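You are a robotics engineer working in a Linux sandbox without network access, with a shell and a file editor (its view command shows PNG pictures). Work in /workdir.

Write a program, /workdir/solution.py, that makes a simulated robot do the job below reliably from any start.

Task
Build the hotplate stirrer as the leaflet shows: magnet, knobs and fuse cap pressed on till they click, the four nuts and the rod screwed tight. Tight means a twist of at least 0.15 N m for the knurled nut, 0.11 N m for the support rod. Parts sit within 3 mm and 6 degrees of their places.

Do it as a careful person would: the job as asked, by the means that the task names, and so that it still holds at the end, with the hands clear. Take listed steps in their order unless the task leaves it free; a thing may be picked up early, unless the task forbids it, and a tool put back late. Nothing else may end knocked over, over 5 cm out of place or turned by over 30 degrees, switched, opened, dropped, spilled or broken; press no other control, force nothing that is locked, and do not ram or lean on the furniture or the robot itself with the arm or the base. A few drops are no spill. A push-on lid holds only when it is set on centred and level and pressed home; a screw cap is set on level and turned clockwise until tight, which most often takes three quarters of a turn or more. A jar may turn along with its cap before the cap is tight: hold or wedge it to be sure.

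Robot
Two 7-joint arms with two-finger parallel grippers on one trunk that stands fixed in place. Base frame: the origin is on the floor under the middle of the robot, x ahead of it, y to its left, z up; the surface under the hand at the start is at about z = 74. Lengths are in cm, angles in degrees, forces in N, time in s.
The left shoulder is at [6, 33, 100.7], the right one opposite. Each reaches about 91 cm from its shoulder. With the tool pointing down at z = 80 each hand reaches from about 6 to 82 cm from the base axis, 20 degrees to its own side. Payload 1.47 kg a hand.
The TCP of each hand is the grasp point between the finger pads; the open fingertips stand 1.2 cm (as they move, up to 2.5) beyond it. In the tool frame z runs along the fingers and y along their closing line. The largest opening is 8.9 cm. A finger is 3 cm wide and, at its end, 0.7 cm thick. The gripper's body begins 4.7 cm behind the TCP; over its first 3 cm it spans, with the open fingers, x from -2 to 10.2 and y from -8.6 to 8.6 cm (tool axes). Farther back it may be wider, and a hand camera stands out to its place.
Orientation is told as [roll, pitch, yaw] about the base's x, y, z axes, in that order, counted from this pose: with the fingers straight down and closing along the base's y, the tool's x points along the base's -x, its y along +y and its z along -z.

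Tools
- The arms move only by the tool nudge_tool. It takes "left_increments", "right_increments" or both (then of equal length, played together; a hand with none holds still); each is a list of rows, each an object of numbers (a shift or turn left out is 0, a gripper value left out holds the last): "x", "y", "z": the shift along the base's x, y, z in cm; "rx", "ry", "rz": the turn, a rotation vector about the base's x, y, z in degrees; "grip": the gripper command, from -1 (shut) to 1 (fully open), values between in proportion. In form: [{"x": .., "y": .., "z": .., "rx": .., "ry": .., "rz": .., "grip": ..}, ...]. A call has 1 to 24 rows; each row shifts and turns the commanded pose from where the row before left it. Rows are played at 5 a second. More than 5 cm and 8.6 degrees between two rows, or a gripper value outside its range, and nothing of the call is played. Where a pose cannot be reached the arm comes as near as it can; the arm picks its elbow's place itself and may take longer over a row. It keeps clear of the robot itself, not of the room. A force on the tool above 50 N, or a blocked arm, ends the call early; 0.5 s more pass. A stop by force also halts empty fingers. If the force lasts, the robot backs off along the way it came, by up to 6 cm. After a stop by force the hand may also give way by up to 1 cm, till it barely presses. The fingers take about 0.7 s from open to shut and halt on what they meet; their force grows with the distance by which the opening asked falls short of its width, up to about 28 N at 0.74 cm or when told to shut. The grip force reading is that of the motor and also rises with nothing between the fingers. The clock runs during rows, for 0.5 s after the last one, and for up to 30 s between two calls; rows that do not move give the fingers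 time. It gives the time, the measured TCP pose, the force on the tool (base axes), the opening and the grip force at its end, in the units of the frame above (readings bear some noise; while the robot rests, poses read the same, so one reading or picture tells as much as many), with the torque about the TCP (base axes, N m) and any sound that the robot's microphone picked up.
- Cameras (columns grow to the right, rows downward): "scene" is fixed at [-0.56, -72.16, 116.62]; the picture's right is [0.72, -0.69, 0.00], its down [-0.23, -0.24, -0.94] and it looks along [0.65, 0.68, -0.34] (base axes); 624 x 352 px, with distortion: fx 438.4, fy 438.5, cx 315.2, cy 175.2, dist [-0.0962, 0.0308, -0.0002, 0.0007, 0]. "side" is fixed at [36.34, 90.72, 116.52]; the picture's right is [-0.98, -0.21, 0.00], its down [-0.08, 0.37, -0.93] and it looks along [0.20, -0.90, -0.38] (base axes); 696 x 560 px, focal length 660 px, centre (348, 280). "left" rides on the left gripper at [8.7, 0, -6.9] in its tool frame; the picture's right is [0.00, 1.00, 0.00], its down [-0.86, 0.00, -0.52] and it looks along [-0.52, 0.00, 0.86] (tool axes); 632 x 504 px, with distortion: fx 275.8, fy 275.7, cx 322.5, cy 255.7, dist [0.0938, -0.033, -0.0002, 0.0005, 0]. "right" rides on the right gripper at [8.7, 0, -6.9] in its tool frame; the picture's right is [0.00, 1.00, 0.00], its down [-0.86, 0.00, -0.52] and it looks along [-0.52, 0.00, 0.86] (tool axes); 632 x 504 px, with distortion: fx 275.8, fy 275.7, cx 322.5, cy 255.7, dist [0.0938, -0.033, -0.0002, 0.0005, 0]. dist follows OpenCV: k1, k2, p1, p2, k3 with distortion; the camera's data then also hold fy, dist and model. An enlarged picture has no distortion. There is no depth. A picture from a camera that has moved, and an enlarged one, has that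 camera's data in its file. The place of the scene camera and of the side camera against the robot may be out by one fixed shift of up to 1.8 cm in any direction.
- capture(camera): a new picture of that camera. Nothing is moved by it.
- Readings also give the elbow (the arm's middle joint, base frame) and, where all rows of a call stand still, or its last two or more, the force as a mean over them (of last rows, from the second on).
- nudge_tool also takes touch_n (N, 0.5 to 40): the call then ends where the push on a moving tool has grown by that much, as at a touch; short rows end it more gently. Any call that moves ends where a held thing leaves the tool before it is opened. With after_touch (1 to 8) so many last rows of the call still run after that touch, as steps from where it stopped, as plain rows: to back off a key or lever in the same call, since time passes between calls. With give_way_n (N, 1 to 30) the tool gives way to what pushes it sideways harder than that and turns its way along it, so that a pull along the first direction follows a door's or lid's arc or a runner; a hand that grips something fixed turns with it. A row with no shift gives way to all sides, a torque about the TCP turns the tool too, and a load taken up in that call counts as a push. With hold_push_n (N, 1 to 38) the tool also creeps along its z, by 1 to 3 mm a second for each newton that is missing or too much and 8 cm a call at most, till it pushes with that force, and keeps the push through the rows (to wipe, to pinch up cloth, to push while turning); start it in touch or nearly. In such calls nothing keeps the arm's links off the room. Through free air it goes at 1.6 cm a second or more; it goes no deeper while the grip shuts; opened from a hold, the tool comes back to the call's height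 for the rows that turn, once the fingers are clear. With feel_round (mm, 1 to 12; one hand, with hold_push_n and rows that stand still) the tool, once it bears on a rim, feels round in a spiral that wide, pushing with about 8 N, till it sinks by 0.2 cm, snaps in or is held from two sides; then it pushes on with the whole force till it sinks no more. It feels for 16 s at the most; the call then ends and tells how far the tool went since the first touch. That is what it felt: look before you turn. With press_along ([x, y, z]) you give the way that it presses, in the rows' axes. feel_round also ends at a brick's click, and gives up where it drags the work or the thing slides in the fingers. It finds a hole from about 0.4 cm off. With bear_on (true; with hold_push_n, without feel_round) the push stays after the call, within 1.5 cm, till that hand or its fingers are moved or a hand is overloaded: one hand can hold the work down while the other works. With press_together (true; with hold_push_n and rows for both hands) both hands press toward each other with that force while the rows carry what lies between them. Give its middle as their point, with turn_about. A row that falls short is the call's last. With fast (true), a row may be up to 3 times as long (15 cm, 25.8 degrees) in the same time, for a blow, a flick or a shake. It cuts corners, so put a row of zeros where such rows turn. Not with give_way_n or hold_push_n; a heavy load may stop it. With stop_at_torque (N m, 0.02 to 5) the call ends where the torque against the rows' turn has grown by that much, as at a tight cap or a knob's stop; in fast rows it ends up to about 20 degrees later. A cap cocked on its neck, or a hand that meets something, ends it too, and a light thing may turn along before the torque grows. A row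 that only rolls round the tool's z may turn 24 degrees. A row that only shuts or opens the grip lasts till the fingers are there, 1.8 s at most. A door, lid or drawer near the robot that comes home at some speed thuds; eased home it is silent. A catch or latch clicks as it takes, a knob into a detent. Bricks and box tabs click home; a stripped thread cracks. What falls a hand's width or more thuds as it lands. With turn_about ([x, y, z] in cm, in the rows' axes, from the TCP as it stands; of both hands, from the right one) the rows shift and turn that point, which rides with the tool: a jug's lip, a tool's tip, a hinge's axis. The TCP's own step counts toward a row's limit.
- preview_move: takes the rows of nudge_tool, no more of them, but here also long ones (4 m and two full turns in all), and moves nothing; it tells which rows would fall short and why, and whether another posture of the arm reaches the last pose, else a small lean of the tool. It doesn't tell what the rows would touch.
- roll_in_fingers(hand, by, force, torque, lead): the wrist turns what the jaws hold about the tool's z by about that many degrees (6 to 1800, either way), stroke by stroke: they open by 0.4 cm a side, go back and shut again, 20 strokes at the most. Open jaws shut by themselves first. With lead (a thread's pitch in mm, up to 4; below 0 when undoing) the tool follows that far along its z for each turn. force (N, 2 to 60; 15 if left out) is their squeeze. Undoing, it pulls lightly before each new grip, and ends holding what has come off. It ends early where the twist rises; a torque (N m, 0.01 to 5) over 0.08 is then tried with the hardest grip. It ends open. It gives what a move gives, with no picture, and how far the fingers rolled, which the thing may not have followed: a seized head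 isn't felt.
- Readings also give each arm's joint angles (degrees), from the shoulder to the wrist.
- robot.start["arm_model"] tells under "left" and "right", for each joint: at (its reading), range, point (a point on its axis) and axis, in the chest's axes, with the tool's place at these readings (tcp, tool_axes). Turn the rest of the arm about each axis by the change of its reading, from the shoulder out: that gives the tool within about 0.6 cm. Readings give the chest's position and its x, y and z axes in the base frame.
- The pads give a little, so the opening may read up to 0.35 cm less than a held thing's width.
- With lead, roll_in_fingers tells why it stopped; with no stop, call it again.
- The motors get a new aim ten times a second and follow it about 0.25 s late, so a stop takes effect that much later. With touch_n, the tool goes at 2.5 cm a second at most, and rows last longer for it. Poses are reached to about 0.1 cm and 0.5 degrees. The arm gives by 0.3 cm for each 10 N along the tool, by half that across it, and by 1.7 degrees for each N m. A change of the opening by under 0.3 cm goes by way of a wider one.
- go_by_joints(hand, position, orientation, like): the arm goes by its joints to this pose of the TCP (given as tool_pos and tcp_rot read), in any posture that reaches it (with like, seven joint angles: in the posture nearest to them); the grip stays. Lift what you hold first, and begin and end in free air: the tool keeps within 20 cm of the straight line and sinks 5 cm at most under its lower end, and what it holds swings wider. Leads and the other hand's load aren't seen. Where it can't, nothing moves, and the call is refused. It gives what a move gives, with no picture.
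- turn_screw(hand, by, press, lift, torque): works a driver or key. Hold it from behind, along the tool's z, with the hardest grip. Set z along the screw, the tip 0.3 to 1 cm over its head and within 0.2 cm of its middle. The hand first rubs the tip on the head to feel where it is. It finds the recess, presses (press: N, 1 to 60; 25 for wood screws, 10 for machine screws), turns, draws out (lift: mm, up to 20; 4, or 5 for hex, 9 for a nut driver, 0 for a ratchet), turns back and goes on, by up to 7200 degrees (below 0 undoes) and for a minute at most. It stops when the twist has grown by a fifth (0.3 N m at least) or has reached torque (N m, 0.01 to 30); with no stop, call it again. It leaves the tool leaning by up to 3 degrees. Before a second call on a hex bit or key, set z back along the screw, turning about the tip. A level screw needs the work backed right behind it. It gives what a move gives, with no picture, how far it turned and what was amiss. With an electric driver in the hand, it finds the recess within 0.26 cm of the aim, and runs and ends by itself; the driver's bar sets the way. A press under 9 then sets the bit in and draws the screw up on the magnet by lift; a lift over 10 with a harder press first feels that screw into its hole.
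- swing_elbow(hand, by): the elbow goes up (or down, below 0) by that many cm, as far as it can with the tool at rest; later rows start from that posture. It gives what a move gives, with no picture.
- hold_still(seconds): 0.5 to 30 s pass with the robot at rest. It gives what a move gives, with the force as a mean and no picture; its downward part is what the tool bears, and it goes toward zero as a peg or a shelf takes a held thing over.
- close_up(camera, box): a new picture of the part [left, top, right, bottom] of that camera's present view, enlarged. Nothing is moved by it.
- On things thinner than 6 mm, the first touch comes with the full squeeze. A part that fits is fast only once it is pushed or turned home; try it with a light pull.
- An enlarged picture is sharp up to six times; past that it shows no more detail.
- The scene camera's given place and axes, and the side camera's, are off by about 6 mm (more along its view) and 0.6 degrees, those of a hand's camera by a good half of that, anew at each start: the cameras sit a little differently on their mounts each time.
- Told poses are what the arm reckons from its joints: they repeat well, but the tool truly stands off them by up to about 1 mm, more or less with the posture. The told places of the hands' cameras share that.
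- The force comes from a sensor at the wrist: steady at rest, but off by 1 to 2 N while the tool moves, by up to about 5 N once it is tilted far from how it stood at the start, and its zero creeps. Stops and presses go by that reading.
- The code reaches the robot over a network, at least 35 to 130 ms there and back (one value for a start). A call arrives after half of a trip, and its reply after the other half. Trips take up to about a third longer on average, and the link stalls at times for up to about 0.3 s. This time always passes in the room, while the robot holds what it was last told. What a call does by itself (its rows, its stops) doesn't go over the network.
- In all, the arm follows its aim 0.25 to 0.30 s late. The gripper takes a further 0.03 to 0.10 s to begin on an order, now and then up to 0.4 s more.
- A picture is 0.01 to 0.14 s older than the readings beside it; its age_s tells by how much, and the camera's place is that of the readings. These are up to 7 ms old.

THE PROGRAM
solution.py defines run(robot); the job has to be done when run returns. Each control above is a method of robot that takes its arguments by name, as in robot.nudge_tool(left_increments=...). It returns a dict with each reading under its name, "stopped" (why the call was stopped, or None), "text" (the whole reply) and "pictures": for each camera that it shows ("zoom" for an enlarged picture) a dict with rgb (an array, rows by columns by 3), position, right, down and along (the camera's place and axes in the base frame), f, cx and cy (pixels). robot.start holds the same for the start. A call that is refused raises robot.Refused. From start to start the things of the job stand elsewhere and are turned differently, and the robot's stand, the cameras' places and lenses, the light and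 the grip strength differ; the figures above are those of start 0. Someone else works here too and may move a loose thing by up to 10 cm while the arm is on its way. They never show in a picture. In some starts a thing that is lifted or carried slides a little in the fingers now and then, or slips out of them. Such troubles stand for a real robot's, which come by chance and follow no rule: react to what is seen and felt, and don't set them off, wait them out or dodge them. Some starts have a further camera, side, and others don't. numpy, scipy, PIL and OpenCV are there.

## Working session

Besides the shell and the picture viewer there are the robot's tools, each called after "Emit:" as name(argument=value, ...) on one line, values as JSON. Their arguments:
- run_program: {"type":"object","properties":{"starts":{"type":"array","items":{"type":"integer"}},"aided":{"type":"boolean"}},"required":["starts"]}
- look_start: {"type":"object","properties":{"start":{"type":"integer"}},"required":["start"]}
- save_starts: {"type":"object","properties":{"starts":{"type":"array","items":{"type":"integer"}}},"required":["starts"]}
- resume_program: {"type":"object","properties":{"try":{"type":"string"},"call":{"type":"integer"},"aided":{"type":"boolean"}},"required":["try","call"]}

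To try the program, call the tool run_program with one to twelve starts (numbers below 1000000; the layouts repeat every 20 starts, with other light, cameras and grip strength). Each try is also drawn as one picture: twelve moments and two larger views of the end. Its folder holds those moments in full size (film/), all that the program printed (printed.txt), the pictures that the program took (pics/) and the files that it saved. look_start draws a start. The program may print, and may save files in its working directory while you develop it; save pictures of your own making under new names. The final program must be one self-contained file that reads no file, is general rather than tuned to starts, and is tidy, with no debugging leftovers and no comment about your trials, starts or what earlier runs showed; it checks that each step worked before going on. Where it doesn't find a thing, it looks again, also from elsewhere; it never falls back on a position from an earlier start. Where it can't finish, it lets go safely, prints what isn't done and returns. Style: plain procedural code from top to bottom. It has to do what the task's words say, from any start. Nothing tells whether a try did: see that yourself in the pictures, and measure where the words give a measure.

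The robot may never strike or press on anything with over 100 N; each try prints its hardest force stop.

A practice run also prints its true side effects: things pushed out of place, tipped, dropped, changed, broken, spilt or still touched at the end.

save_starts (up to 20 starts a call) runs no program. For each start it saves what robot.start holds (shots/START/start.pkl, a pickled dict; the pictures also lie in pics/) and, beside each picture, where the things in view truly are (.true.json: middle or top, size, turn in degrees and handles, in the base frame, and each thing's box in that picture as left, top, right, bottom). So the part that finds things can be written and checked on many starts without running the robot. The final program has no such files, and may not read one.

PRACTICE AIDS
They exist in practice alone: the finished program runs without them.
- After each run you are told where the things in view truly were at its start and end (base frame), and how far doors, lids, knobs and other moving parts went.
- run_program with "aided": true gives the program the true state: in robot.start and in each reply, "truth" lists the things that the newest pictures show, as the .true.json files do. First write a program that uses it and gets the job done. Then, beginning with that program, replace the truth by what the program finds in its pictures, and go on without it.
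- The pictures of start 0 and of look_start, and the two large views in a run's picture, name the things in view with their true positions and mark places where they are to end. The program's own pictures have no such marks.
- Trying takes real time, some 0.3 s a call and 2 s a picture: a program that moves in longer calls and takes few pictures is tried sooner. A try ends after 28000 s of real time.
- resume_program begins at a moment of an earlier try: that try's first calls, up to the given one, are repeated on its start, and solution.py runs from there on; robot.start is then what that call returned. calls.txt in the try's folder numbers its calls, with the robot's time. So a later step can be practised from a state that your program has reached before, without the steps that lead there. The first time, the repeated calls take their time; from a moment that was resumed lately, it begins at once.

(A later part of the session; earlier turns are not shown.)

View /workdir/tmp/v.png

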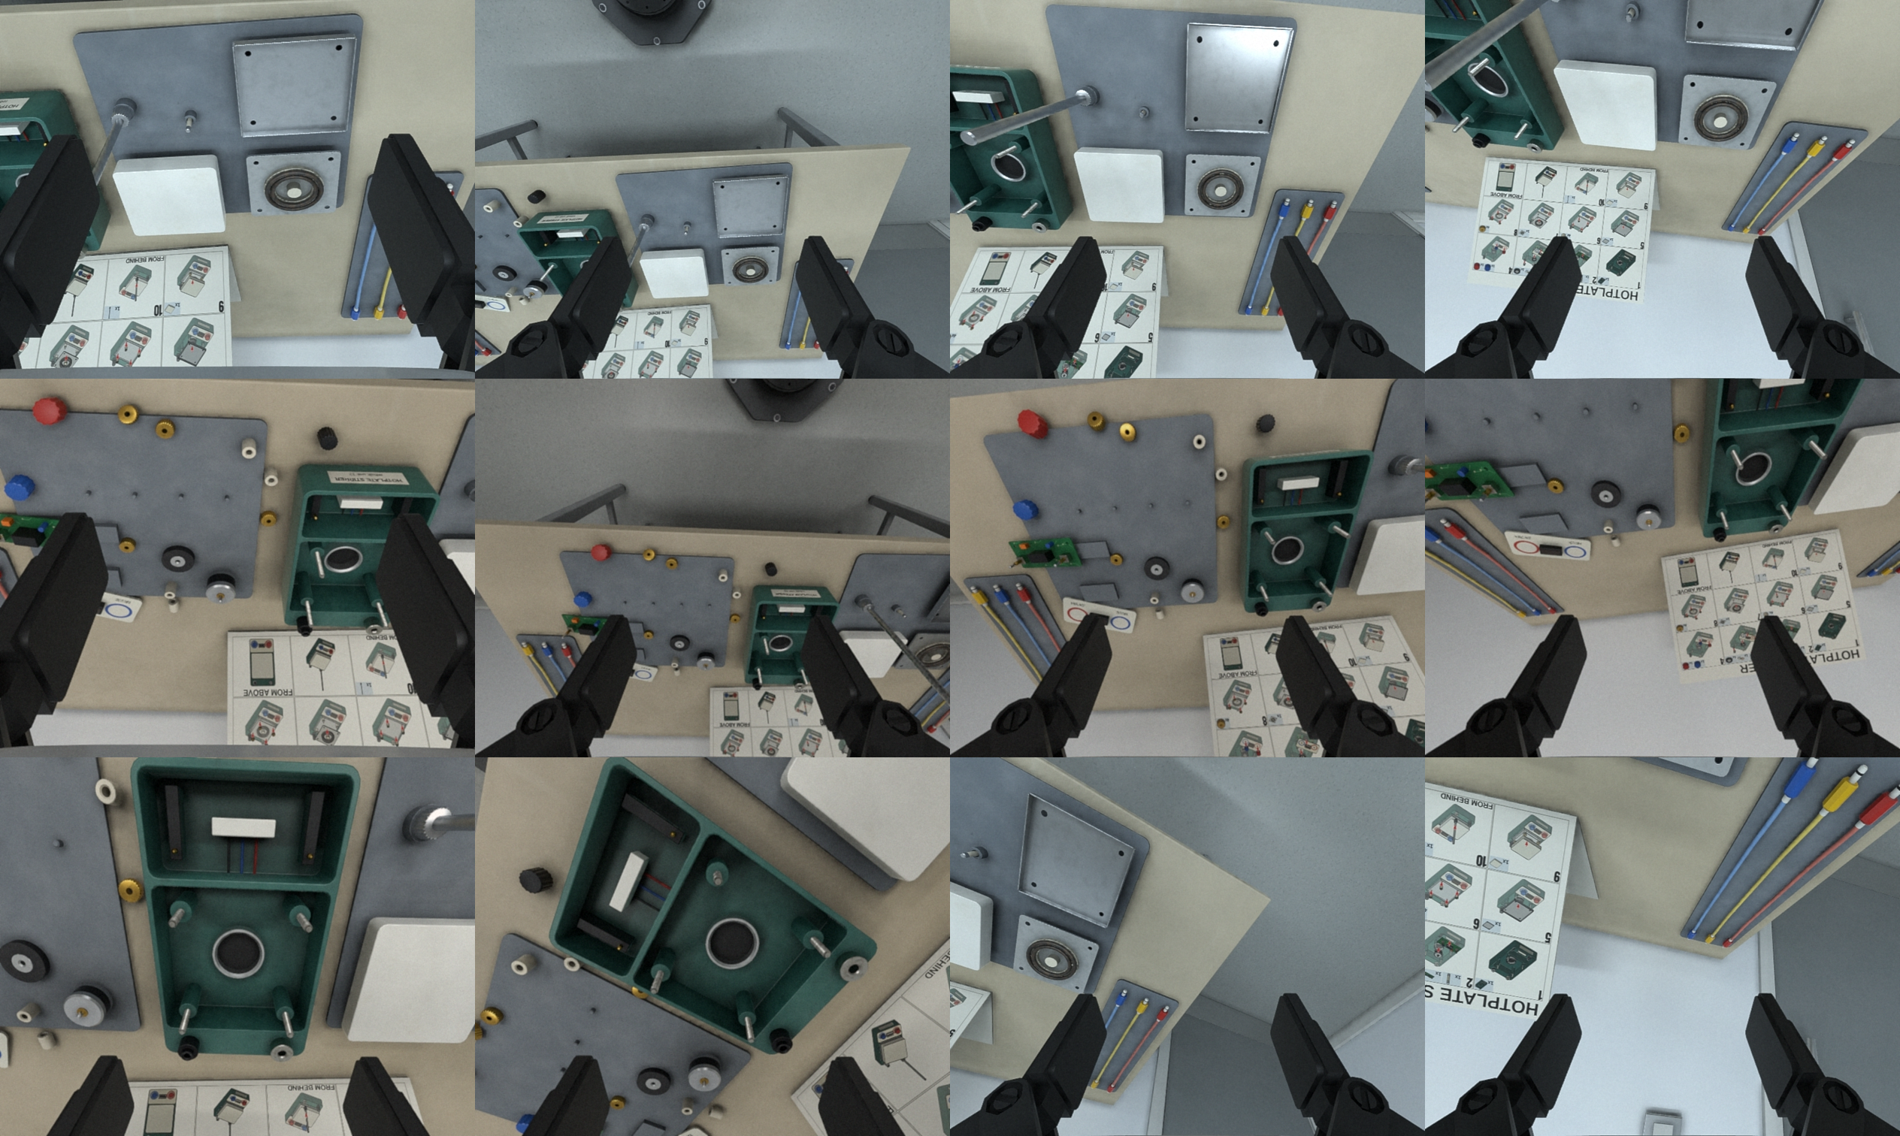

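```bash
cd /workdir; cat src/50_move.py src/70_handle.py
```

```text
# ---------------------------------------------------------------- moving and looking

def note(job, reply):
    """Keeps the readings of a reply, and whether the last click heard was one that holds."""
    job['read'].update({name: value for name, value in reply.items() if name.startswith(('left_', 'right_'))})
    for sound in re.findall(r'snap|pop', ' '.join(line for line in reply['text'].split('\n') if line.startswith('heard'))):
        job['clicked'] = sound == 'snap'
    return reply


def tool_of(job, hand):
    axes = Rotation.from_euler('xyz', job['read'][hand + '_tcp_rot'], degrees=True).as_matrix() @ DOWN
    return pose_of(job['read'][hand + '_tool_pos'], axes)


def width_of(job, hand):
    return float(np.clip(job['read'][hand + '_width'], 0, 8.88))


def grip_row(width):
    return {'grip': float(np.clip(width / 4.44 - 1, -1, 1))}


def held_by(job, hand):
    return job['held'] if job['held'] and job['held']['hand'] == hand else None


def let_fall(job, thing):
    """Notes that a thing has fallen, and lies somewhere round the place below."""
    points = surface(SHAPES[thing['kind']], 1.0, 0)
    while room_at(all_but(job, thing), carry(thing['pose'], points[:, :3]), points[:, 3]).min() > 0.3:
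        thing['pose'] = shifted(thing['pose'], [0, 0, -0.25])
    thing['fallen'] = True


def play(job, hand, rows, **options):
    """Plays any number of rows. Tells whether they were stopped, and raises where a carried thing is lost."""
    held = held_by(job, hand)
    for done in range(0, len(rows), 24):
        reply = note(job, job['robot'].nudge_tool(**{hand + '_increments': rows[done:done + 24]}, **options))
        if held:
            held['thing']['pose'] = tool_of(job, hand) @ held['pose']
            if width_of(job, hand) < held['width'] - 0.3 or 'left the tool' in (reply['stopped'] or ''):
                job['held'] = None
                let_fall(job, held['thing'])
                raise RuntimeError(f"the {held['thing']['kind']} has left the fingers")
        if reply['stopped']:
            return True
    return False


def rows_along(poses):
    steps = [np.r_[b[:3, 3] - a[:3, 3], turn_vector(b[:3, :3] @ a[:3, :3].T)] for a, b in zip(poses, poses[1:])]
    return [dict(zip(('x', 'y', 'z', 'rx', 'ry', 'rz'), map(float, step))) for step in steps]


def between(start, goal, step, angle=8.0, roll=None):
    """The poses on the straight way to a goal. The tool rolls about its z by the amount nearest to the given one."""
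    swing = np.cross(start[:3, 2], goal[:3, 2])
    swing = swing / (np.linalg.norm(swing) + 1e-9) * np.degrees(np.arccos(np.clip(start[:3, 2] @ goal[:3, 2], -1, 1)))
    least = heading((turn(swing) @ start[:3, :3]).T @ goal[:3, 0])
    roll = least if roll is None else roll + wrapped(least - roll)
    shift = goal[:3, 3] - start[:3, 3]
    count = int(max(1, np.ceil(np.linalg.norm(shift) / step), np.ceil(np.hypot(roll, np.linalg.norm(swing)) / angle)))
    return [pose_of(start[:3, 3] + share * shift, turn(share * swing) @ start[:3, :3] @ turn([0, 0, share * roll]))
            for share in np.arange(1, count + 1) / count]


def move_to(job, hand, goal, step=2.0, angle=6.0, **options):
    start = tool_of(job, hand)
    return play(job, hand, rows_along([start] + between(start, goal, step, angle)), **options)


def shift_by(job, hand, shift, step=2.0, **options):
    count = int(np.clip(np.ceil(np.linalg.norm(shift) / step), 1, 24))
    return play(job, hand, [dict(zip('xyz', map(float, np.array(shift) / count)))] * count, **options)


def settle(job, hand, goal, point=(0, 0, 0)):
    """Brings the tool to a pose, and a point of its frame above all, as nearly as the arm can."""
    for _ in range(3):
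        tool = tool_of(job, hand)
        if np.linalg.norm(carry(tool, point) - carry(goal, point)) < 0.06 and off_by(tool, goal) < 0.13:
            break
        move_to(job, hand, goal)


def within_reach(job, hand, tool):
    """A pose, drawn in toward the shoulder as far as the arm's length asks."""
    for _ in range(3):
        inward = (job['shoulder'][hand] - wrist_of(job, hand, tool)) * [1, 1, 0]
        lack = np.linalg.norm(job['shoulder'][hand] - wrist_of(job, hand, tool)) - ARM_LENGTH + 0.8
        tool = shifted(tool, max(lack, 0) * inward / np.linalg.norm(inward))
    return tool


def off_by(pose, goal):
    """How far a pose is off its goal; a degree counts as 2 mm."""
    return np.linalg.norm(pose[:3, 3] - goal[:3, 3]) + 0.2 * np.linalg.norm(turn_vector(pose[:3, :3] @ goal[:3, :3].T))


def wound_now(job, hand):
    """The hand's present winding. It lies beyond 0 or 360 where the elbow is swung to make up for it."""
    last_joint = job['read'][hand + '_joint angles'][6] + 180
    return last_joint + wrapped(winding(job, hand, tool_of(job, hand)) - last_joint)


def route(job, hand, goal, width, roll):
    """The legs of a free way to a pose: straight, or else up and across, and then down, at the lowest clear height."""
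    start, held = tool_of(job, hand), held_by(job, hand)
    points = np.vstack([hand_points(opening) for opening in {width_of(job, hand), width}])
    if held:
        # A load sags and sways in the fingers, and the more so the farther it stands out from them.
        load = carry(held['pose'], surface(SHAPES[held['thing']['kind']], 1.0, 0)[:, :3])
        points = np.vstack([points, np.column_stack([load, 0.2 + 0.2 * np.maximum(0, gap(load.T, (0, 0)) - 3)])])
    things = all_but(job, held and held['thing']) + [dict(kind='hand', pose=tool_of(job, OTHER[hand]))]
    # A light touch tips the rod in its stand, so it counts as taller than it is.
    things += [dict(rod, pose=shifted(rod['pose'], [0, 0, 1.5])) for rod in things if rod['kind'] == 'rod']
    # A wide swing of the tool may throw the arm off its way, so that is done well over the things.
    lowest = 93 if start[:3, 2] @ goal[:3, 2] < 0.85 else 0
    for height in [lowest] + list(np.arange(max(start[2, 3], goal[2, 3], lowest), 116, 2.5)):
        up, over = [shifted(end, [0, 0, max(0, height - end[2, 3])]) for end in (start, goal)]
        across = [within_reach(job, hand, pose) for pose in between(up, over, 3.0, 7.5, roll)]
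        if all(arm_room(job, hand, pose, points, things).min() > 1.0 for pose in across[:None if height else -1]):
            break
    rise = [within_reach(job, hand, pose) for pose in between(start, up, 3.0)] if up[2, 3] > start[2, 3] else []
    if over[2, 3] <= goal[2, 3]:
        return [rise + rise[-1:] + across + [goal]]
    return [rise + rise[-1:] + across, [within_reach(job, hand, pose) for pose in between(over, goal, 2.5)] + [goal]]


def follow(job, hand, poses, width=None):
    """Moves through some poses. Tells whether the tool got to the last one."""
    rows = rows_along([tool_of(job, hand)] + poses)
    if width is not None:
        rows[min(2, len(rows) - 1)].update(grip_row(width))
    if play(job, hand, rows):
        raise RuntimeError(f'the {hand} arm met something')
    return off_by(tool_of(job, hand), poses[-1]) < 1.0


def cramped(job, hand):
    """Whether the shoulder has turned over, or the elbow has sunk to one side."""
    joints, tool = job['read'][hand + '_joint angles'], tool_of(job, hand)
    inward = -SIDE[hand] * heading(tool[:3, 3] - job['shoulder'][hand])
    return abs(joints[0] - inward) > 80 or (abs(joints[4]) > 80 and tilt_of(tool) > 150)


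def rest_pose(job, hand, outward=25.0, wound=100.0, height=104.0):
    place = job['shoulder'][hand] * [1, 1, 0] + 56 * direction(SIDE[hand] * outward) + [0, 0, height]
    return pointing_down(job, hand, place, wound)


def ease(job, hand, goal):
    """Rises over all things, and swings the arm into its plain posture, elbow on top, on the way to a goal."""
    held, tool = held_by(job, hand), tool_of(job, hand)
    tops = [carry(thing['pose'], [0, 0, BOUNDS[thing['kind']][5]])[2] for thing in all_but(job, held and held['thing'])
            if thing['kind'] in COUNTS]
    height = max([96] + tops) + 8 if not held else max(104, max(tops) + 6 + np.linalg.norm(held['pose'][:3, 3]))
    if tool[2, 3] < height - 1:
        raised = shifted(tool, [0, 0, height - tool[2, 3]])
        follow(job, hand, [within_reach(job, hand, pose) for pose in between(tool, raised, 3.0)])
    outward, wound = SIDE[hand] * heading(goal[:3, 3] - job['shoulder'][hand]), np.clip(winding(job, hand, goal), 15, 345)
    poses = [rest_pose(job, hand, angle, wound, height) for angle in (outward, outward / 2 + 12, 25)]
    for pose in [pose for pose in poses[:2] if gap(pose[:3, 3], tool_of(job, OTHER[hand])[:3, 3]) > 35] + poses[2:]:
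        orientation = Rotation.from_matrix(pose[:3, :3] @ DOWN).as_euler('xyz', degrees=True).tolist()
        like = np.array([-SIDE[hand] * heading(pose[:3, 3] - job['shoulder'][hand]), 20, 0, 85, 0, 75, wound - 180]).tolist()
        with suppress(job['robot'].Refused):
            note(job, job['robot'].go_by_joints(hand=hand, position=pose[:3, 3].tolist(), orientation=orientation, like=like))
            return
    with suppress(job['robot'].Refused):
        note(job, job['robot'].swing_elbow(hand=hand, by=20))


def travel(job, hand, goal, width=None):
    """Goes to a pose through free air, and sets the opening on the way."""
    for again in (False, True):
        if again or cramped(job, hand):
            ease(job, hand, goal)
        roll = SIDE[hand] * (wound_now(job, hand) - winding(job, hand, goal))
        legs = route(job, hand, goal, width or width_of(job, hand), roll)
        if all(follow(job, hand, leg, width) and (again or not cramped(job, hand)) for leg in legs):
            return
    raise RuntimeError(f'the {hand} arm did not get to {goal[:3, 3].round()}')


def park(job, hand):
    goal = rest_pose(job, hand, wound=np.clip(wound_now(job, hand), 30, 330))
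    if gap(tool_of(job, hand)[:3, 3], goal[:3, 3]) > 3:
        travel(job, hand, goal)


def take_turn(job, hand):
    """Gets the other hand out of this one's way."""
    job['hand'] = OTHER[hand]
    park(job, OTHER[hand])
    job['hand'] = hand


def look(job, hand, middle=None, radius=None, subject=None):
    """A view from a hand's camera: all of it, or enlarged round a point. It knows what may hide the subject."""
    lens = job['lens'][hand]
    size = np.array(lens['rgb'].shape[1::-1], float)
    centre, half = size / 2, size / 2
    if middle is not None:
        seen = local(tool_of(job, hand) @ job['camera'][hand] @ job['camera_error'][hand], middle)
        flat = seen[:2] / max(seen[2], 1.0)
        half = half * np.clip(2 * lens['f'] * radius / max(seen[2], 1.0) / size[1], 1 / 6, 1)
        pixel = lens['f'] * flat * (1 + lens['dist'][0] * min(flat @ flat, 1)) + [lens['cx'], lens['cy']]
        centre = np.clip(pixel, half, size - half)
    box = np.clip(np.r_[centre - half, centre + half].round(), 0, np.r_[size, size])
    picture = note(job, job['robot'].close_up(camera=hand, box=[int(edge) for edge in box]))['pictures']['zoom']
    view = make_view(picture, job['camera_error'][hand])
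    view['tool'] = make_view(picture)['camera'] @ np.linalg.inv(job['camera'][hand])
    own = dict(blocks=finger_shape(width_of(job, hand))['blocks'] + HAND_BLOCKS[:2])
    near = [thing for thing in all_but(job, subject) if middle is None or gap(thing['pose'][:3, 3], middle) < radius + 16]
    view['hidden_by'] = [(own, view['tool'])] + [(SHAPES[thing['kind']], thing['pose']) for thing in near
                                                 if not thing['kind'].endswith('mat')]
    return view


def viewpoints(job, hand, thing, distance):
    """Two free tool poses from which the hand's camera sees a thing well, and from different sides."""
    middle = middle_of(thing['kind'], thing['pose'])
    bounds = BOUNDS[thing['kind']]
    marks = carry(thing['pose'], [[0.7 * x, 0.7 * y, 0.3 + 0.6 * z] for x, y, z in product(*bounds.reshape(3, 2))])
    others = [other for other in all_but(job, thing)
              if gap(other['pose'][:3, 3], middle) < 22 and other['pose'][2, 3] < middle[2] + 9]
    options = []
    for lean, back, wound in product((0, 25, 50), (0, 7, 14), range(20 + 10 * (job['setbacks'] % 3), 341, 30)):
        tool = pointing_down(job, hand, middle, wound, lean) @ pose_of([0, 0, -distance - back])
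        if spare_reach(job, hand, tool) > 2:
            eye = (tool @ job['camera'][hand])[:3, 3]
            hidden = np.any([behind(SHAPES[other['kind']], other['pose'], marks, eye, 0.1) for other in others] or [[False]], 0)
            options.append((lean / 30 + back / 7 + 4 * hidden.mean(), wound, eye, tool))
    points, chosen = hand_points(width_of(job, hand)), []
    last_wound, last_eye = wound_now(job, hand), np.zeros(3)
    for _ in range(2):
        for _, wound, eye, tool in sorted(options, key=lambda option: option[0] + abs(option[1] - last_wound) / 200):
            if np.linalg.norm(eye - last_eye) > 7 and arm_room(job, hand, tool, points, job['things']).min() > 1.2:
                chosen.append(tool)
                last_wound, last_eye = wound, eye
                break
    return chosen


# ---------------------------------------------------------------- surveying

# How many there are of each kind, in the order in which they are told apart best.
COUNTS = {'housing': 1, 'top': 1, 'shield': 1, 'heater': 1, 'rod': 1, 'fuse': 1, 'board': 1, 'panel': 1, 'magnet': 1,
          'motor': 1, 'red knob': 1, 'blue knob': 1, 'nut': 4, 'cap': 1, 'spacer': 4}

# Two rounds of lookouts for the left hand, mirrored for the right: x, y, z, lean and winding.
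LOOKOUTS = [[(38, 23, 104, 0, 15), (60, 23, 104, 0, 15), (60, 23, 104, 25, 15)],
            [(48, 44, 102, 0, 15), (76, 33, 101, 35, 15), (44, 6, 102, 0, 40), (68, 12, 104, 25, 170)]]


def calibrate(job, hand):
    """Finds how a hand's camera sits on its mount, from the open fingers in its picture."""
    view = make_view(job['robot'].close_up(camera=hand, box=[130, 270, 510, 504])['pictures']['zoom'])
    error, support = camera_error(dict(view, camera=job['camera'][hand]), width_of(job, hand))
    if support > job['calibrated'][hand]:
        job['camera_error'][hand], job['calibrated'][hand] = error, support


def survey(job):
    """Looks over the table with both hands, from new places each time, and lists the things that are not known yet."""
    rounds = job['surveys']
    job['surveys'] += 1
    views = []
    for hand in SIDE:
        take_turn(job, hand)
        own = []
        for x, y, z, lean, wound in LOOKOUTS[rounds % 2]:
            place = [x, y * SIDE[hand], z] + 5 * direction(100 * rounds) * (rounds > 1)
            travel(job, hand, within_reach(job, hand, pointing_down(job, hand, place, wound, lean)), 8.88)
            if job['calibrated'][hand] < 0.6:
                calibrate(job, hand)
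            own.append(look(job, hand))
        tint = job['tint'].setdefault(hand, table_tint(own))
        for view in own:
            sort_colours(view, tint)
            view['hidden_by'] = view['hidden_by'][:1]
        views += own
    if not things_of(job, 'plates mat') or not things_of(job, 'parts mat'):
        job['chart'] = chart_of(views)
        job['things'] += [thing for thing in find_furniture(views, job['chart']) if not things_of(job, thing['kind'])]
    for kind, count in COUNTS.items():
        missing = count - len(things_of(job, kind))
        if missing > 0:
            found = [(merit - 0.4 * sum(gap(pose[:3, 3], place) < 2 for place in job['mistaken']), pose)
                     for merit, pose in sightings(views, kind, job['things'])]
            job['things'] += [dict(kind=kind, pose=pose) for pose in best_of(found, missing)]


def set_pose(job, thing, pose):
    """Notes where a thing is. What is built into the housing moves with it."""
    thing['pose'] = pose
    for other in job['things']:
        if thing['kind'] == 'housing' and 'seat' in other:
            other['pose'] = pose @ other['seat']


def plausible(job, views, kind, pose):
    """Whether a fit can be the thing itself, and not just like edges of something else."""
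    if kind == 'top':
        pixels = project(views[0], carry(pose, [[x, y, BOUNDS['top'][5]] for x in range(-4, 5) for y in range(-4, 5)]))[0]
        dark, light = np.percentile(sample(views[0]['lab'], pixels[None])[0, :, 0], [20, 80])
        return dark > max(40, 0.8 * light)
    lures = things_of(job, 'leaflet', 'rod') if kind != 'rod' else []
    return pose[2, 3] > TABLE - 1 and room_at(lures, middle_of(kind, pose)[None], np.zeros(1))[0] > 0.3


def forget(job, thing):
    job['things'] = all_but(job, thing)
    job['mistaken'].append(middle_of(thing['kind'], thing['pose']))


def grounded(job, views, kind, pose):
    """The pose of a level thing, set down on what it stands on. Where that is sure, the camera's seat is learnt too."""
    x0, x1, y0, y1 = BOUNDS[kind][:4] + [-0.4, 0.4, -0.4, 0.4]
    levels = np.unique(ground_at(job, carry(pose, [[x, y, 0] for x in (x0, 0, x1) for y in (y0, 0, y1)])))
    near = 0.5 if len(levels) == 1 else 0.29
    if kind in ('rod', 'fuse') and levels.max() > TABLE + MAT:
        levels, near = [TABLE + MAT], 3.0
    rise = min(np.subtract(levels, pose[2, 3]), key=abs)
    if abs(rise) > near:
        return pose
    if near != 0.5 or kind in ON_MAT:
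        return fit(views, SHAPES[kind], shifted(pose, [0, 0, rise]), [0.3, 0.3, 0.001, 0.01, 0.01, 2], 0.2)[0]
    hand = job['hand']
    pose, job['certainty'][hand] = fit_with_camera(views, SHAPES[kind], shifted(pose, [0, 0, rise]), job['certainty'][hand])
    job['camera_error'][hand] = np.linalg.solve(views[0]['tool'] @ job['camera'][hand], views[0]['camera'])
    return pose


def inspect(job, thing, hands=SIDE):
    """Measures a thing from near by, from two sides. Forgets it, and tells so, if it is not there."""
    kind = thing['kind']
    middle, radius = middle_of(kind, thing['pose']), RADIUS[kind]
    distance = float(np.clip(9 + radius, 11, 18))
    span = min(7.0, 2.0 + radius) if thing.pop('fallen', False) else 2.0
    far = {hand: max(60, gap(middle, job['shoulder'][hand])) + 3 * (hand != job['hand']) for hand in SIDE}
    hands = sorted(SIDE, key=lambda hand: (hand not in hands, far[hand]))
    choices = ((hand, viewpoints(job, hand, thing, distance)) for hand in hands)
    hand, tools = next((choice for choice in choices if len(choice[1]) == 2), (None, ()))
    views = []
    for tool in tools:
        take_turn(job, hand)
        travel(job, hand, tool)
        views.append(look(job, hand, middle, radius + span + 0.5, thing))
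    job['views'] = views
    pose, support = measure(views, kind, middle, span) if views else (None, 0)
    if support > (0.4 if kind == 'housing' else 0.5) and plausible(job, views, kind, pose):
        pose = grounded(job, views, kind, pose) if tilt_of(pose) < 0.5 else pose
        set_pose(job, thing, right_way_round(views, kind, pose, thing['pose']) if kind in ONE_WAY_UP else pose)
        return True
    forget(job, thing)
    return False


def fetch(job, kind):
    """A loose thing of a kind, freshly measured; the one last handled comes first."""
    for searches in range(5):
        if searches:
            survey(job)
        loose = [thing for thing in things_of(job, kind) if 'seat' not in thing]
        for thing in sorted(loose, key=lambda thing: (not thing.get('handled'), thing['pose'][0, 3])):
            thing['goes'] = thing.get('goes', 0) + 1
            if thing['goes'] > 3 and 'felt' not in thing and kind in ('spacer', 'nut', 'cap'):
                forget(job, thing)
            elif inspect(job, thing):
                return thing
    raise LookupError(f'no {kind} was found')


def track_housing(job, hand, trust):
    """Measures the housing anew from where the hand is. Its last pose is preferred by some share of the edges."""
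    housing, slack = things_of(job, 'housing')[0], [0.3, 0.3, 0.001, 0.001, 0.001, 1.5]
    view = look(job, hand, subject=housing)
    pose, support = fit([view], SHAPES['housing'], housing['pose'], slack, 0.25)
    turned = [housing['pose'] @ flat_pose(0, 0, 0, yaw) for yaw in np.arange(-4, 4.1, 0.5)]
    other = best_fit([view], SHAPES['housing'], best_of(scan(view, SHAPES['housing'], turned, 1.2, 0.12), 3), slack, 0.25)
    if other[1] > support + trust * (support > 0.5):
        pose, support = other
    if support < 0.4:
        job['housing_astray'] = True
        raise RuntimeError('the housing is not where it was')
    set_pose(job, housing, pose)


# ---------------------------------------------------------------- handling

def pick(job, thing, move):
    """Shuts the fingers on a thing, as a planned move says."""
    hand, take, grasp = move['hand'], move['take'], move['grasp']
    take_turn(job, hand)
    job['trying'] = (hand, take)
    ready = within_reach(job, hand, take @ pose_of([0, 0, -6.5 if thing['kind'] == 'rod' else -3.5]))
    travel(job, hand, ready, grasp['opening'])
    settle(job, hand, ready)
    thing['handled'] = True
    touched = move_to(job, hand, take, 0.35, touch_n=4)
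    if touched and off_by(tool_of(job, hand), take) < 1.0:
        play(job, hand, [grip_row(grasp['width'] + 0.3)])
        touched = move_to(job, hand, take, 0.2, touch_n=4)
    if touched:
        raise RuntimeError(f"the fingers met something at the {thing['kind']}")
    settle(job, hand, take)
    play(job, hand, [grip_row(0)])
    if not -0.45 < width_of(job, hand) - grasp['width'] < 0.25 or width_of(job, hand) < 0.02:
        raise RuntimeError(f"the fingers missed the {thing['kind']}")
    job['held'] = dict(hand=hand, thing=thing, pose=np.linalg.inv(grasp['pose']), width=width_of(job, hand))
    job['held']['origin'] = take @ job['held']['pose']
    thing['felt'] = True
    job['trying'] = (hand, move['put'])


def lift(job):
    held = job['held']
    if shift_by(job, held['hand'], [0, 0, 2.0], 0.4, touch_n=9):
        let_go(job)
        raise RuntimeError(f"the {held['thing']['kind']} is caught")


def let_go(job):
    """Opens the fingers a little and draws them back."""
    hand = job['hand']
    kind = job['held']['thing']['kind'] if job['held'] else None
    job['held'] = None
    play(job, hand, [grip_row(width_of(job, hand) + (1.5 if kind in ('shield', 'housing') else LOOSE))])
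    move_to(job, hand, within_reach(job, hand, tool_of(job, hand) @ pose_of([0, 0, -6.5 if kind == 'rod' else -4])), 1.0)


def set_down(job, put):
    """Lowers the held thing till the tool is at a pose, or till it touches, and lets go."""
    hand = job['hand']
    travel(job, hand, shifted(put, [0, 0, 2.0]))
    settle(job, hand, shifted(put, [0, 0, 2.0]))
    shift_by(job, hand, [0, 0, -2.05], 0.15, touch_n=3)
    if job['held']['thing']['kind'] in ('rod', 'fuse') and tool_of(job, hand)[2, 3] > put[2, 3] + 0.4:
        play(job, hand, [{}] * 5, hold_push_n=4, press_along=[0, 0, -1], feel_round=3)
    let_go(job)


def set_aside(job, thing, hands, shunned=()):
    """Stands a thing upright on a free place, where one of the hands can take it from above."""
    kind, places = thing['kind'], free_places(job, thing, hands, list(shunned))
    lying = [(cost, pose @ centred(kind, np.array([0, 0, BOUNDS[kind][1]]), turn([0, 90, 0]))) for cost, pose in places]
    on_head = tilt_of(thing['pose']) > 130
    if on_head:
        # What stands on its head gets only as far as its side in one go.
        thing['pose'] = end_for_end(kind, thing['pose'])
        places = [(cost + 2 * drop, shifted(pose, [0, 0, drop])) for cost, pose in lying for drop in (0, 0.6, 1.2)]
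    move = plan(job, thing, grasps_of(kind, 55, 1.2 if kind == 'nut' else 0.55), places)
    if move is None and kind not in SYMMETRY and tilt_of(thing['pose']) > 50:
        # What lies too awkwardly to be stood up is first laid down anew, with its top toward the robot.
        places = [(cost, pose) for cost, pose in lying if pose[0, 2] < -0.4 and pose[:3, 2] @ thing['pose'][:3, 2] < 0.8]
        move = plan(job, thing, lying_grasps(kind), [(cost, like) for cost, pose in places for like in like_poses(kind, pose)])
    if move is None:
        raise RuntimeError(f'the {kind} cannot be taken where it is')
    pick(job, thing, move)
    lift(job)
    set_down(job, move['put'])
    thing['set_aside'] = True
    if on_head:
        thing['pose'] = end_for_end(kind, thing['pose'])


def check_hold(job):
    """Measures how the held thing sits in the fingers."""
    held = job['held']
    kind, tool = held['thing']['kind'], tool_of(job, held['hand'])
    shape, guess = SHAPES[kind], tool @ held['pose']
    view = look(job, held['hand'], middle_of(kind, guess), RADIUS[kind] + 1.5, held['thing'])
    swivel = 3.0 if kind in SYMMETRY else 1.0 if kind == 'rod' else 0.2
    reach = 0.7 if kind == 'shield' else 0.2
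    pose, support = fit([view], shape, guess, [0.15, 0.05, 0.04, swivel, swivel, swivel], reach, tool[:3, :3])
    slid = [(tool @ pose_of([x, 0, z + 2], turn([0, swing, 0])) @ pose_of([0, 0, -2]) @ held['pose'])
            for x, z, swing in product((-0.3, 0, 0.3), (0, 0.3, 0.6, 1.0), (-14, -7, 0, 7, 14))]
    for guess in best_of(scan(view, shape, slid, 0.1, 0.1), 3) if support < 0.65 else ():
        other, other_support = fit([view], shape, guess, [0.3, 0.05, 0.3, swivel, 6, swivel], 0.2, tool[:3, :3])
        if other_support > support + 0.12:
            pose, support = other, other_support
    if support < 0.35:
        raise RuntimeError(f'the {kind} is not seen in the fingers')
    held['thing']['pose'], held['pose'] = pose, np.linalg.inv(tool) @ pose


def recover(job):
    """After a setback: puts back what is held, or else draws the hand back."""
    job['setbacks'] += 1
    if job['trying']:
        job['failed'].append(job['trying'])
    job['trying'] = None
    if job['held']:
        set_down(job, job['held']['origin'] @ np.linalg.inv(job['held']['pose']))
    else:
        let_go(job)
```

```bash
cd /workdir; cat src/20_fit.py; ls tmp/*.py; cat runs/034_start1047/pics/020_zoom.json; cat mk.sh
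```

```text
# ---------------------------------------------------------------- poses

def turn(vector):
    """Rotation matrix of a rotation vector."""
    return Rotation.from_rotvec(np.array(vector, float), degrees=True).as_matrix()


def turn_vector(matrix):
    return Rotation.from_matrix(matrix).as_rotvec(degrees=True)


def pose_of(position, axes=np.eye(3)):
    pose = np.eye(4)
    pose[:3, :3], pose[:3, 3] = axes, position
    return pose


def flat_pose(x, y, z, yaw=0.0):
    return pose_of([x, y, z], turn([0, 0, yaw]))


def shifted(pose, shift):
    return pose_of(pose[:3, 3] + shift, pose[:3, :3])


def carry(pose, points):
    """Points given in the frame of a pose, in the base frame."""
    return np.asarray(points, float) @ pose[:3, :3].T + pose[:3, 3]


def local(pose, points):
    """Points of the base frame, in the frame of a pose."""
    return (np.asarray(points, float) - pose[:3, 3]) @ pose[:3, :3]


def heading(vector):
    return np.degrees(np.arctan2(vector[1], vector[0]))


def direction(angle):
    return np.array([np.cos(np.radians(angle)), np.sin(np.radians(angle)), 0.0])


def tilt_of(pose):
    return np.degrees(np.arccos(np.clip(pose[2, 2], -1, 1)))


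def wrapped(angle, period=360.0):
    return (angle + period / 2) % period - period / 2


def gap(a, b):
    """Distance of two points, seen from above."""
    return np.hypot(a[0] - b[0], a[1] - b[1])


def middle_of(kind, pose):
    return carry(pose, [0, 0, BOUNDS[kind][5] / 2])


def centred(kind, middle, axes):
    """The pose of a thing with these axes whose middle is at the given point."""
    return pose_of(middle - axes[:, 2] * BOUNDS[kind][5] / 2, axes)


def upright_along(axis):
    """Axes with z along the given one and y level."""
    return turn([0, 0, heading(axis)]) @ turn([0, np.degrees(np.arccos(np.clip(axis[2], -1, 1))), 0])


# ---------------------------------------------------------------- fitting shapes to pictures

def make_view(picture, mount_error=np.eye(4)):
    """A picture with its camera's pose, corrected by how the camera really sits."""
    told = pose_of(picture['position'], np.column_stack([picture['right'], picture['down'], picture['along']]))
    told[:3, :3] = Rotation.from_matrix(told[:3, :3]).as_matrix()
    rgb = np.asarray(picture['rgb'], np.uint8)
    lab = cv2.cvtColor(rgb.astype(np.float32) / 255, cv2.COLOR_RGB2Lab) * np.float32([1, 1.3, 1.3])
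    return dict(camera=told @ mount_error, f=picture['f'], centre=np.array([picture['cx'], picture['cy']]),
                rgb=rgb, lab=cv2.GaussianBlur(lab, (0, 0), 1.0), hidden_by=[])


def project(view, points):
    """Pixels of points, and the pixels that a cm spans there."""
    seen = local(view['camera'], points)
    scale = view['f'] / np.maximum(seen[..., 2], 1.0)
    return seen[..., :2] * scale[..., None] + view['centre'], scale


def on_level(view, pixels, z):
    """Where the rays through pixels meet the level z."""
    flat = (np.asarray(pixels, float) - view['centre']) / view['f']
    rays = np.concatenate([flat, np.ones_like(flat[..., :1])], -1) @ view['camera'][:3, :3].T
    eye = view['camera'][:3, 3]
    return eye + rays * ((z - eye[2]) / np.minimum(rays[..., 2:], -1e-3))


def sample(image, pixels):
    """Image values at a two-dimensional array of pixels."""
    return cv2.remap(image, pixels.astype(np.float32), None, cv2.INTER_LINEAR, borderMode=cv2.BORDER_REPLICATE)


def in_picture(view, pixels, border=3):
    rows, columns = view['rgb'].shape[:2]
    return ((pixels > border) & (pixels < [columns - 1 - border, rows - 1 - border])).all(-1)


def behind(shape, pose, points, eye, margin):
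    """Which points the solids of a shape, grown by a margin, hide from the eye."""
    start = local(pose, points)
    ray = local(pose, eye) - start + 1e-9
    length = np.linalg.norm(ray, axis=1)
    hidden = np.zeros(len(start), bool)
    for x0, x1, y0, y1, z0, z1 in shape.get('blocks', ()):
        a = (np.array([x0, y0, z0]) - margin - start) / ray
        b = (np.array([x1, y1, z1]) + margin - start) / ray
        enter = np.maximum(np.minimum(a, b).max(1), 0.3 / length)
        hidden |= enter < np.minimum(np.maximum(a, b).min(1), 1)
    for x, y, radius, z0, z1 in shape.get('posts', ()):
        off = start[:, :2] - [x, y]
        square = (ray[:, :2] ** 2).sum(1)
        middle = -(off * ray[:, :2]).sum(1) / square
        half = np.sqrt(np.maximum(middle ** 2 - ((off ** 2).sum(1) - (radius + margin) ** 2) / square, 0))
        a, b = (z0 - margin - start[:, 2]) / ray[:, 2], (z1 + margin - start[:, 2]) / ray[:, 2]
        enter = np.maximum(np.maximum(middle - half, np.minimum(a, b)), 0.3 / length)
        hidden |= enter < np.minimum(np.minimum(middle + half, np.maximum(a, b)), 1)
    return hidden


def outline(shape, eye):
    """Points and tangents along all the edges of a shape, for an eye given in the shape's frame."""
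    step = shape['step']
    lines = [(np.array(line[:3], float), np.array(line[3:], float)) for line in shape.get('lines', ())]
    points, tangents = [], []
    for x, y, radius, z in shape.get('rings', ()):
        angle = np.linspace(0, 2 * np.pi, max(16, int(6.3 * radius / step)), endpoint=False)
        points.append(np.column_stack([x + radius * np.cos(angle), y + radius * np.sin(angle), 0 * angle + z]))
        tangents.append(np.column_stack([-np.sin(angle), np.cos(angle), 0 * angle]))
    for x0, x1, y0, y1, z, corner in shape.get('frames', ()):
        lines += [(np.array([x0 + corner, y, z]), np.array([x1 - corner, y, z])) for y in (y0, y1)]
        lines += [(np.array([x, y0 + corner, z]), np.array([x, y1 - corner, z])) for x in (x0, x1)]
    for x, y, radius, z0, z1 in shape.get('posts', ()):
        toward = eye[:2] - [x, y]
        spread = np.degrees(np.arccos(min(1.0, radius / (np.hypot(*toward) + 1e-6))))
        for side in (-1, 1):
            foot = np.array([x, y, 0]) + radius * direction(heading(toward) + side * spread)
            lines.append((foot + [0, 0, z0], foot + [0, 0, z1]))
    for a, b in lines:
        count = max(3, int(np.linalg.norm(b - a) / step))
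        points.append(a + np.outer((np.arange(count) + 0.5) / count, b - a))
        tangents.append(np.tile((b - a) / np.linalg.norm(b - a), (count, 1)))
    return np.concatenate(points), np.concatenate(tangents)


def visible_edges(view, shape, pose):
    """The edge points of a shape that a view can show, in the base frame, with their normals in the picture."""
    eye = view['camera'][:3, 3]
    points, tangents = outline(shape, local(pose, eye))
    points, tangents = carry(pose, points), tangents @ pose[:3, :3].T
    pixels = project(view, points)[0]
    shown = in_picture(view, pixels) & ~behind(shape, pose, points, eye, -0.03)
    for other, other_pose in view['hidden_by']:
        shown &= ~behind(other, other_pose, points, eye, 0.1)
    along = project(view, points + 0.01 * tangents)[0] - pixels
    normals = along[:, ::-1] * [1, -1] / (np.linalg.norm(along, axis=1, keepdims=True) + 1e-12)
    return points[shown], normals[shown], shown


def nearest_edges(view, points, normals, reach):
    """For each point, how far along its normal the likeliest edge lies (cm), and how clear that edge is (0 to 1)."""
    pixels, scale = project(view, points)
    half = int(np.clip(2 * reach * np.median(scale), 3, 60))
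    steps = np.arange(-half - 1, half + 2)
    line = pixels[:, None] + steps[:, None] * normals[:, None]
    across = 1.5 * normals[:, None, ::-1] * [1, -1]
    profile = (sample(view['lab'], line - across) + sample(view['lab'], line) + sample(view['lab'], line + across)) / 3
    slope = np.linalg.norm(profile[:, 2:] - profile[:, :-2], axis=2) / 2
    before, here, after = slope[:, :-2], slope[:, 1:-1], slope[:, 2:]
    nearness = np.exp(-0.5 * (steps[2:-2] / np.maximum(reach * scale, 1.5)[:, None]) ** 2)
    merit = np.where((here >= before) & (here > after), here / (here + 1.5) * nearness, 0)
    pick = np.arange(len(points)), merit.argmax(1)
    bend = np.maximum(2 * here[pick] - before[pick] - after[pick], 1e-6)
    offset = steps[2:-2][pick[1]] + np.clip((after[pick] - before[pick]) / (2 * bend), -0.5, 0.5)
    clear = np.clip((here[pick] - 0.25) / 0.6, 0, 1) * (merit[pick] > 0)
    return offset / scale, clear


def edge_pulls(view, shape, pose, reach):
    """The edge points that a view shows; along what, how far and how surely it pulls each; and which lie on an edge."""
    points, normals, _ = visible_edges(view, shape, pose)
    if len(points) < 6:
        return np.zeros((0, 3)), np.zeros((0, 3)), np.zeros(0), np.zeros(0), np.zeros(0)
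    offset, clear = nearest_edges(view, points, normals, reach)
    seen = local(view['camera'], points)
    push = np.column_stack([normals, -(normals * seen[:, :2]).sum(1) / seen[:, 2]]) @ view['camera'][:3, :3].T
    grain = max(shape['rough'], 0.8 / np.median(project(view, points)[1]))
    weight = clear / (1 + (offset / max(reach, grain)) ** 2) ** 2 / (1.5 * grain) ** 2
    return points, push, offset, weight, clear * (np.abs(offset) < 1.3 * grain)


def fit(views, shape, guess, slack, reach=0.3, axes=np.eye(3)):
    """Moves a shape onto the edges in the views. Gives its pose, and the share of its edges that were found.

    slack tells how far the pose may be off the guess: three shifts and three turns, along the given axes.
    """
    pose = guess.copy()
    frame = np.kron(np.eye(2), axes.T)
    stiffness = frame.T @ np.diag(1 / np.r_[slack[:3], np.radians(slack[3:])] ** 2) @ frame
    for width in np.r_[np.geomspace(reach, shape['rough'], 7), [shape['rough']] * 2]:
        strain = np.r_[pose[:3, 3] - guess[:3, 3], np.radians(turn_vector(pose[:3, :3] @ guess[:3, :3].T))]
        pulls = [edge_pulls(view, shape, pose, width) for view in views]
        points, push, offset, weight, found = map(np.concatenate, zip(*pulls))
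        rows = np.column_stack([push, np.cross(points - pose[:3, 3], push)])
        step = np.linalg.solve(stiffness + rows.T @ (rows * weight[:, None]), rows.T @ (weight * offset) - stiffness @ strain)
        pose = pose_of(pose[:3, 3] + step[:3], turn(np.degrees(step[3:])) @ pose[:3, :3])
    return pose, (np.mean(found) if len(found) >= 15 else 0.0)


def best_fit(views, shape, guesses, slack, reach):
    return max((fit(views, shape, guess, slack, reach) for guess in guesses), key=lambda result: result[1])


def fit_with_camera(views, shape, pose, certainty):
    """Fits a level shape of known height together with the camera's seat on its hand, which the views then take on.

    certainty is the inverse of the seat's covariance in the tool frame. Gives the pose and the new certainty.
    """
    strain = np.zeros(6)
    for width in np.geomspace(0.3, shape['rough'], 6):
        matrix, vector = np.eye(9), np.r_[-certainty @ strain, 0, 0, 0]
        matrix[:6, :6] = certainty
        for view in views:
            points, push, offset, weight, _ = edge_pulls(view, shape, pose, width)
            inner, against = local(view['tool'], points), -push @ view['tool'][:3, :3]
            rows = np.column_stack([against, np.cross(inner, against), push[:, :2], np.cross(points - pose[:3, 3], push)[:, 2]])
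            weight = weight * 15 / max(len(points), 15)
            matrix, vector = matrix + rows.T @ (rows * weight[:, None]), vector + rows.T @ (weight * offset)
        step = np.linalg.solve(matrix, vector)
        strain += step[:6]
        pose = pose_of(pose[:3, 3] + [step[6], step[7], 0], turn([0, 0, np.degrees(step[8])]) @ pose[:3, :3])
        reseat = pose_of(step[:3], turn(np.degrees(step[3:6])))
        for view in views:
            view['camera'] = view['tool'] @ reseat @ np.linalg.solve(view['tool'], view['camera'])
    return pose, np.linalg.inv(np.linalg.inv(matrix)[:6, :6])


def edge_field(view, blur):
    """The direction of the edges at each pixel, as a doubled angle, smeared over some pixels."""
    lab = cv2.GaussianBlur(view['lab'], (0, 0), max(0.5, blur / 3))
    dx, dy = cv2.Sobel(lab, -1, 1, 0, scale=0.125), cv2.Sobel(lab, -1, 0, 1, scale=0.125)
    xx, yy, xy = (dx * dx).sum(2), (dy * dy).sum(2), (dx * dy).sum(2)
    field = np.dstack([xx - yy, 2 * xy]) / (xx + yy + 0.5)[..., None]
    return cv2.GaussianBlur(field, (0, 0), blur)


def scan(view, shape, guesses, span, step):
    """Slides each guess over a level grid; gives the best place of each as (score, pose)."""
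    scale = project(view, guesses[0][:3, 3])[1]
    field = edge_field(view, max(0.7, 0.5 * step * scale))
    ticks = np.arange(-span, span + step / 2, step)
    shifts = np.array([[x, y, 0] for x in ticks for y in ticks])
    results = []
    for guess in guesses:
        points, normals, _ = visible_edges(view, shape, guess)
        if len(points) < 10:
            results.append((0.0, guess))
            continue
        few = slice(None, None, 1 + len(points) // 200)
        points, normals = points[few], normals[few]
        pixels = project(view, points + shifts[:, None])[0]
        doubled = np.column_stack([normals[:, 0] ** 2 - normals[:, 1] ** 2, 2 * normals[:, 0] * normals[:, 1]])
        scores = ((sample(field, pixels) * doubled).sum(2) * in_picture(view, pixels)).mean(1)
        results.append((scores.max(), shifted(guess, shifts[scores.argmax()])))
    return results


def best_of(results, count):
    """The poses of the best few (score, pose) pairs."""
    return [pose for _, pose in sorted(results, key=lambda result: -result[0])[:count]]


def scan_together(views, shape, guesses, span, step):
    """Scans every view, and sets each guess where the rays to its best places meet."""
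    middle = np.array([0, 0, bounds_of(shape)[5] / 2])
    results = []
    for guess, found in zip(guesses, zip(*[scan(view, shape, guesses, span, step) for view in views])):
        matrix = np.diag([0, 0, 0.002])
        vector = matrix @ carry(guess, middle)
        for view, (_, pose) in zip(views, found):
            ray = carry(pose, middle) - view['camera'][:3, 3]
            across = np.eye(3) - np.outer(ray, ray) / (ray @ ray)
            matrix, vector = matrix + across, vector + across @ carry(pose, middle)
        shift = np.linalg.solve(matrix, vector) - carry(guess, middle)
        results.append((np.mean([score for score, _ in found]), shifted(guess, shift)))
    return results
tmp/e1.py
tmp/e2.py
tmp/e3.py
tmp/e4.py
tmp/fix1.py
tmp/lib_now.py
tmp/m_drop.py
tmp/m_drop2.py
tmp/t1.py
tmp/t2.py
tmp/t3.py
tmp/t_all.py
tmp/t_collar.py
tmp/t_end.py
tmp/t_eq.py
tmp/t_err.py
tmp/t_h.py
tmp/t_hang.py
tmp/t_house.py
tmp/t_lid.py
tmp/t_lie.py
tmp/t_meas.py
tmp/t_mount.py
tmp/t_nutface.py
tmp/t_nutway.py
tmp/t_online.py
tmp/t_remeasure.py
tmp/t_rod.py
tmp/t_rodtime.py
tmp/t_rodtw.py
tmp/t_span.py
tmp/t_stats.py
tmp/t_su.py
tmp/t_surv.py
tmp/t_survey.py
tmp/t_top2.py
tmp/t_top_find.py
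tmp/t_track.py
tmp/t_twist.py
tmp/t_way.py
tmp/t_way2.py
tmp/t_way3.py
tmp/t_wide.py
tmp/x.py
tmp/x1.py
tmp/x2.py
tmp/x3.py
tmp/x_drop.py
tmp/x_lid.py
tmp/x_nut.py
tmp/x_prof.py
tmp/x_rod.py
tmp/x_rod_short.py
{"position": [29.27, -23.3, 110.9], "right": [-0.039, 0.9992, 0.0025], "down": [0.8551, 0.0321, 0.5175], "along": [0.5171, 0.0224, -0.8557], "f": 475.0, "cx": 320.1, "cy": 82.1, "age_s": 0.042}#!/bin/bash
# usage: [CAP=secs] [X=extra.py] mk.sh 'python expr of steps' [resume.pkl]   (dev build)   |   mk.sh final
cd /workdir
if [ "$1" = final ]; then cat src/*.py > solution.py; else
{ cat src/*.py dev_shim.py; echo "RESUME = '$2'"; echo "CAP = ${CAP:-2300}"; echo "def pick_steps(robot, S):"; echo "    return $1"; [ -n "$X" ] && cat $X; } > solution.py; fi
python3 -m py_compile solution.py && python3 -m pyflakes solution.py 2>/dev/null; wc -l solution.py
```

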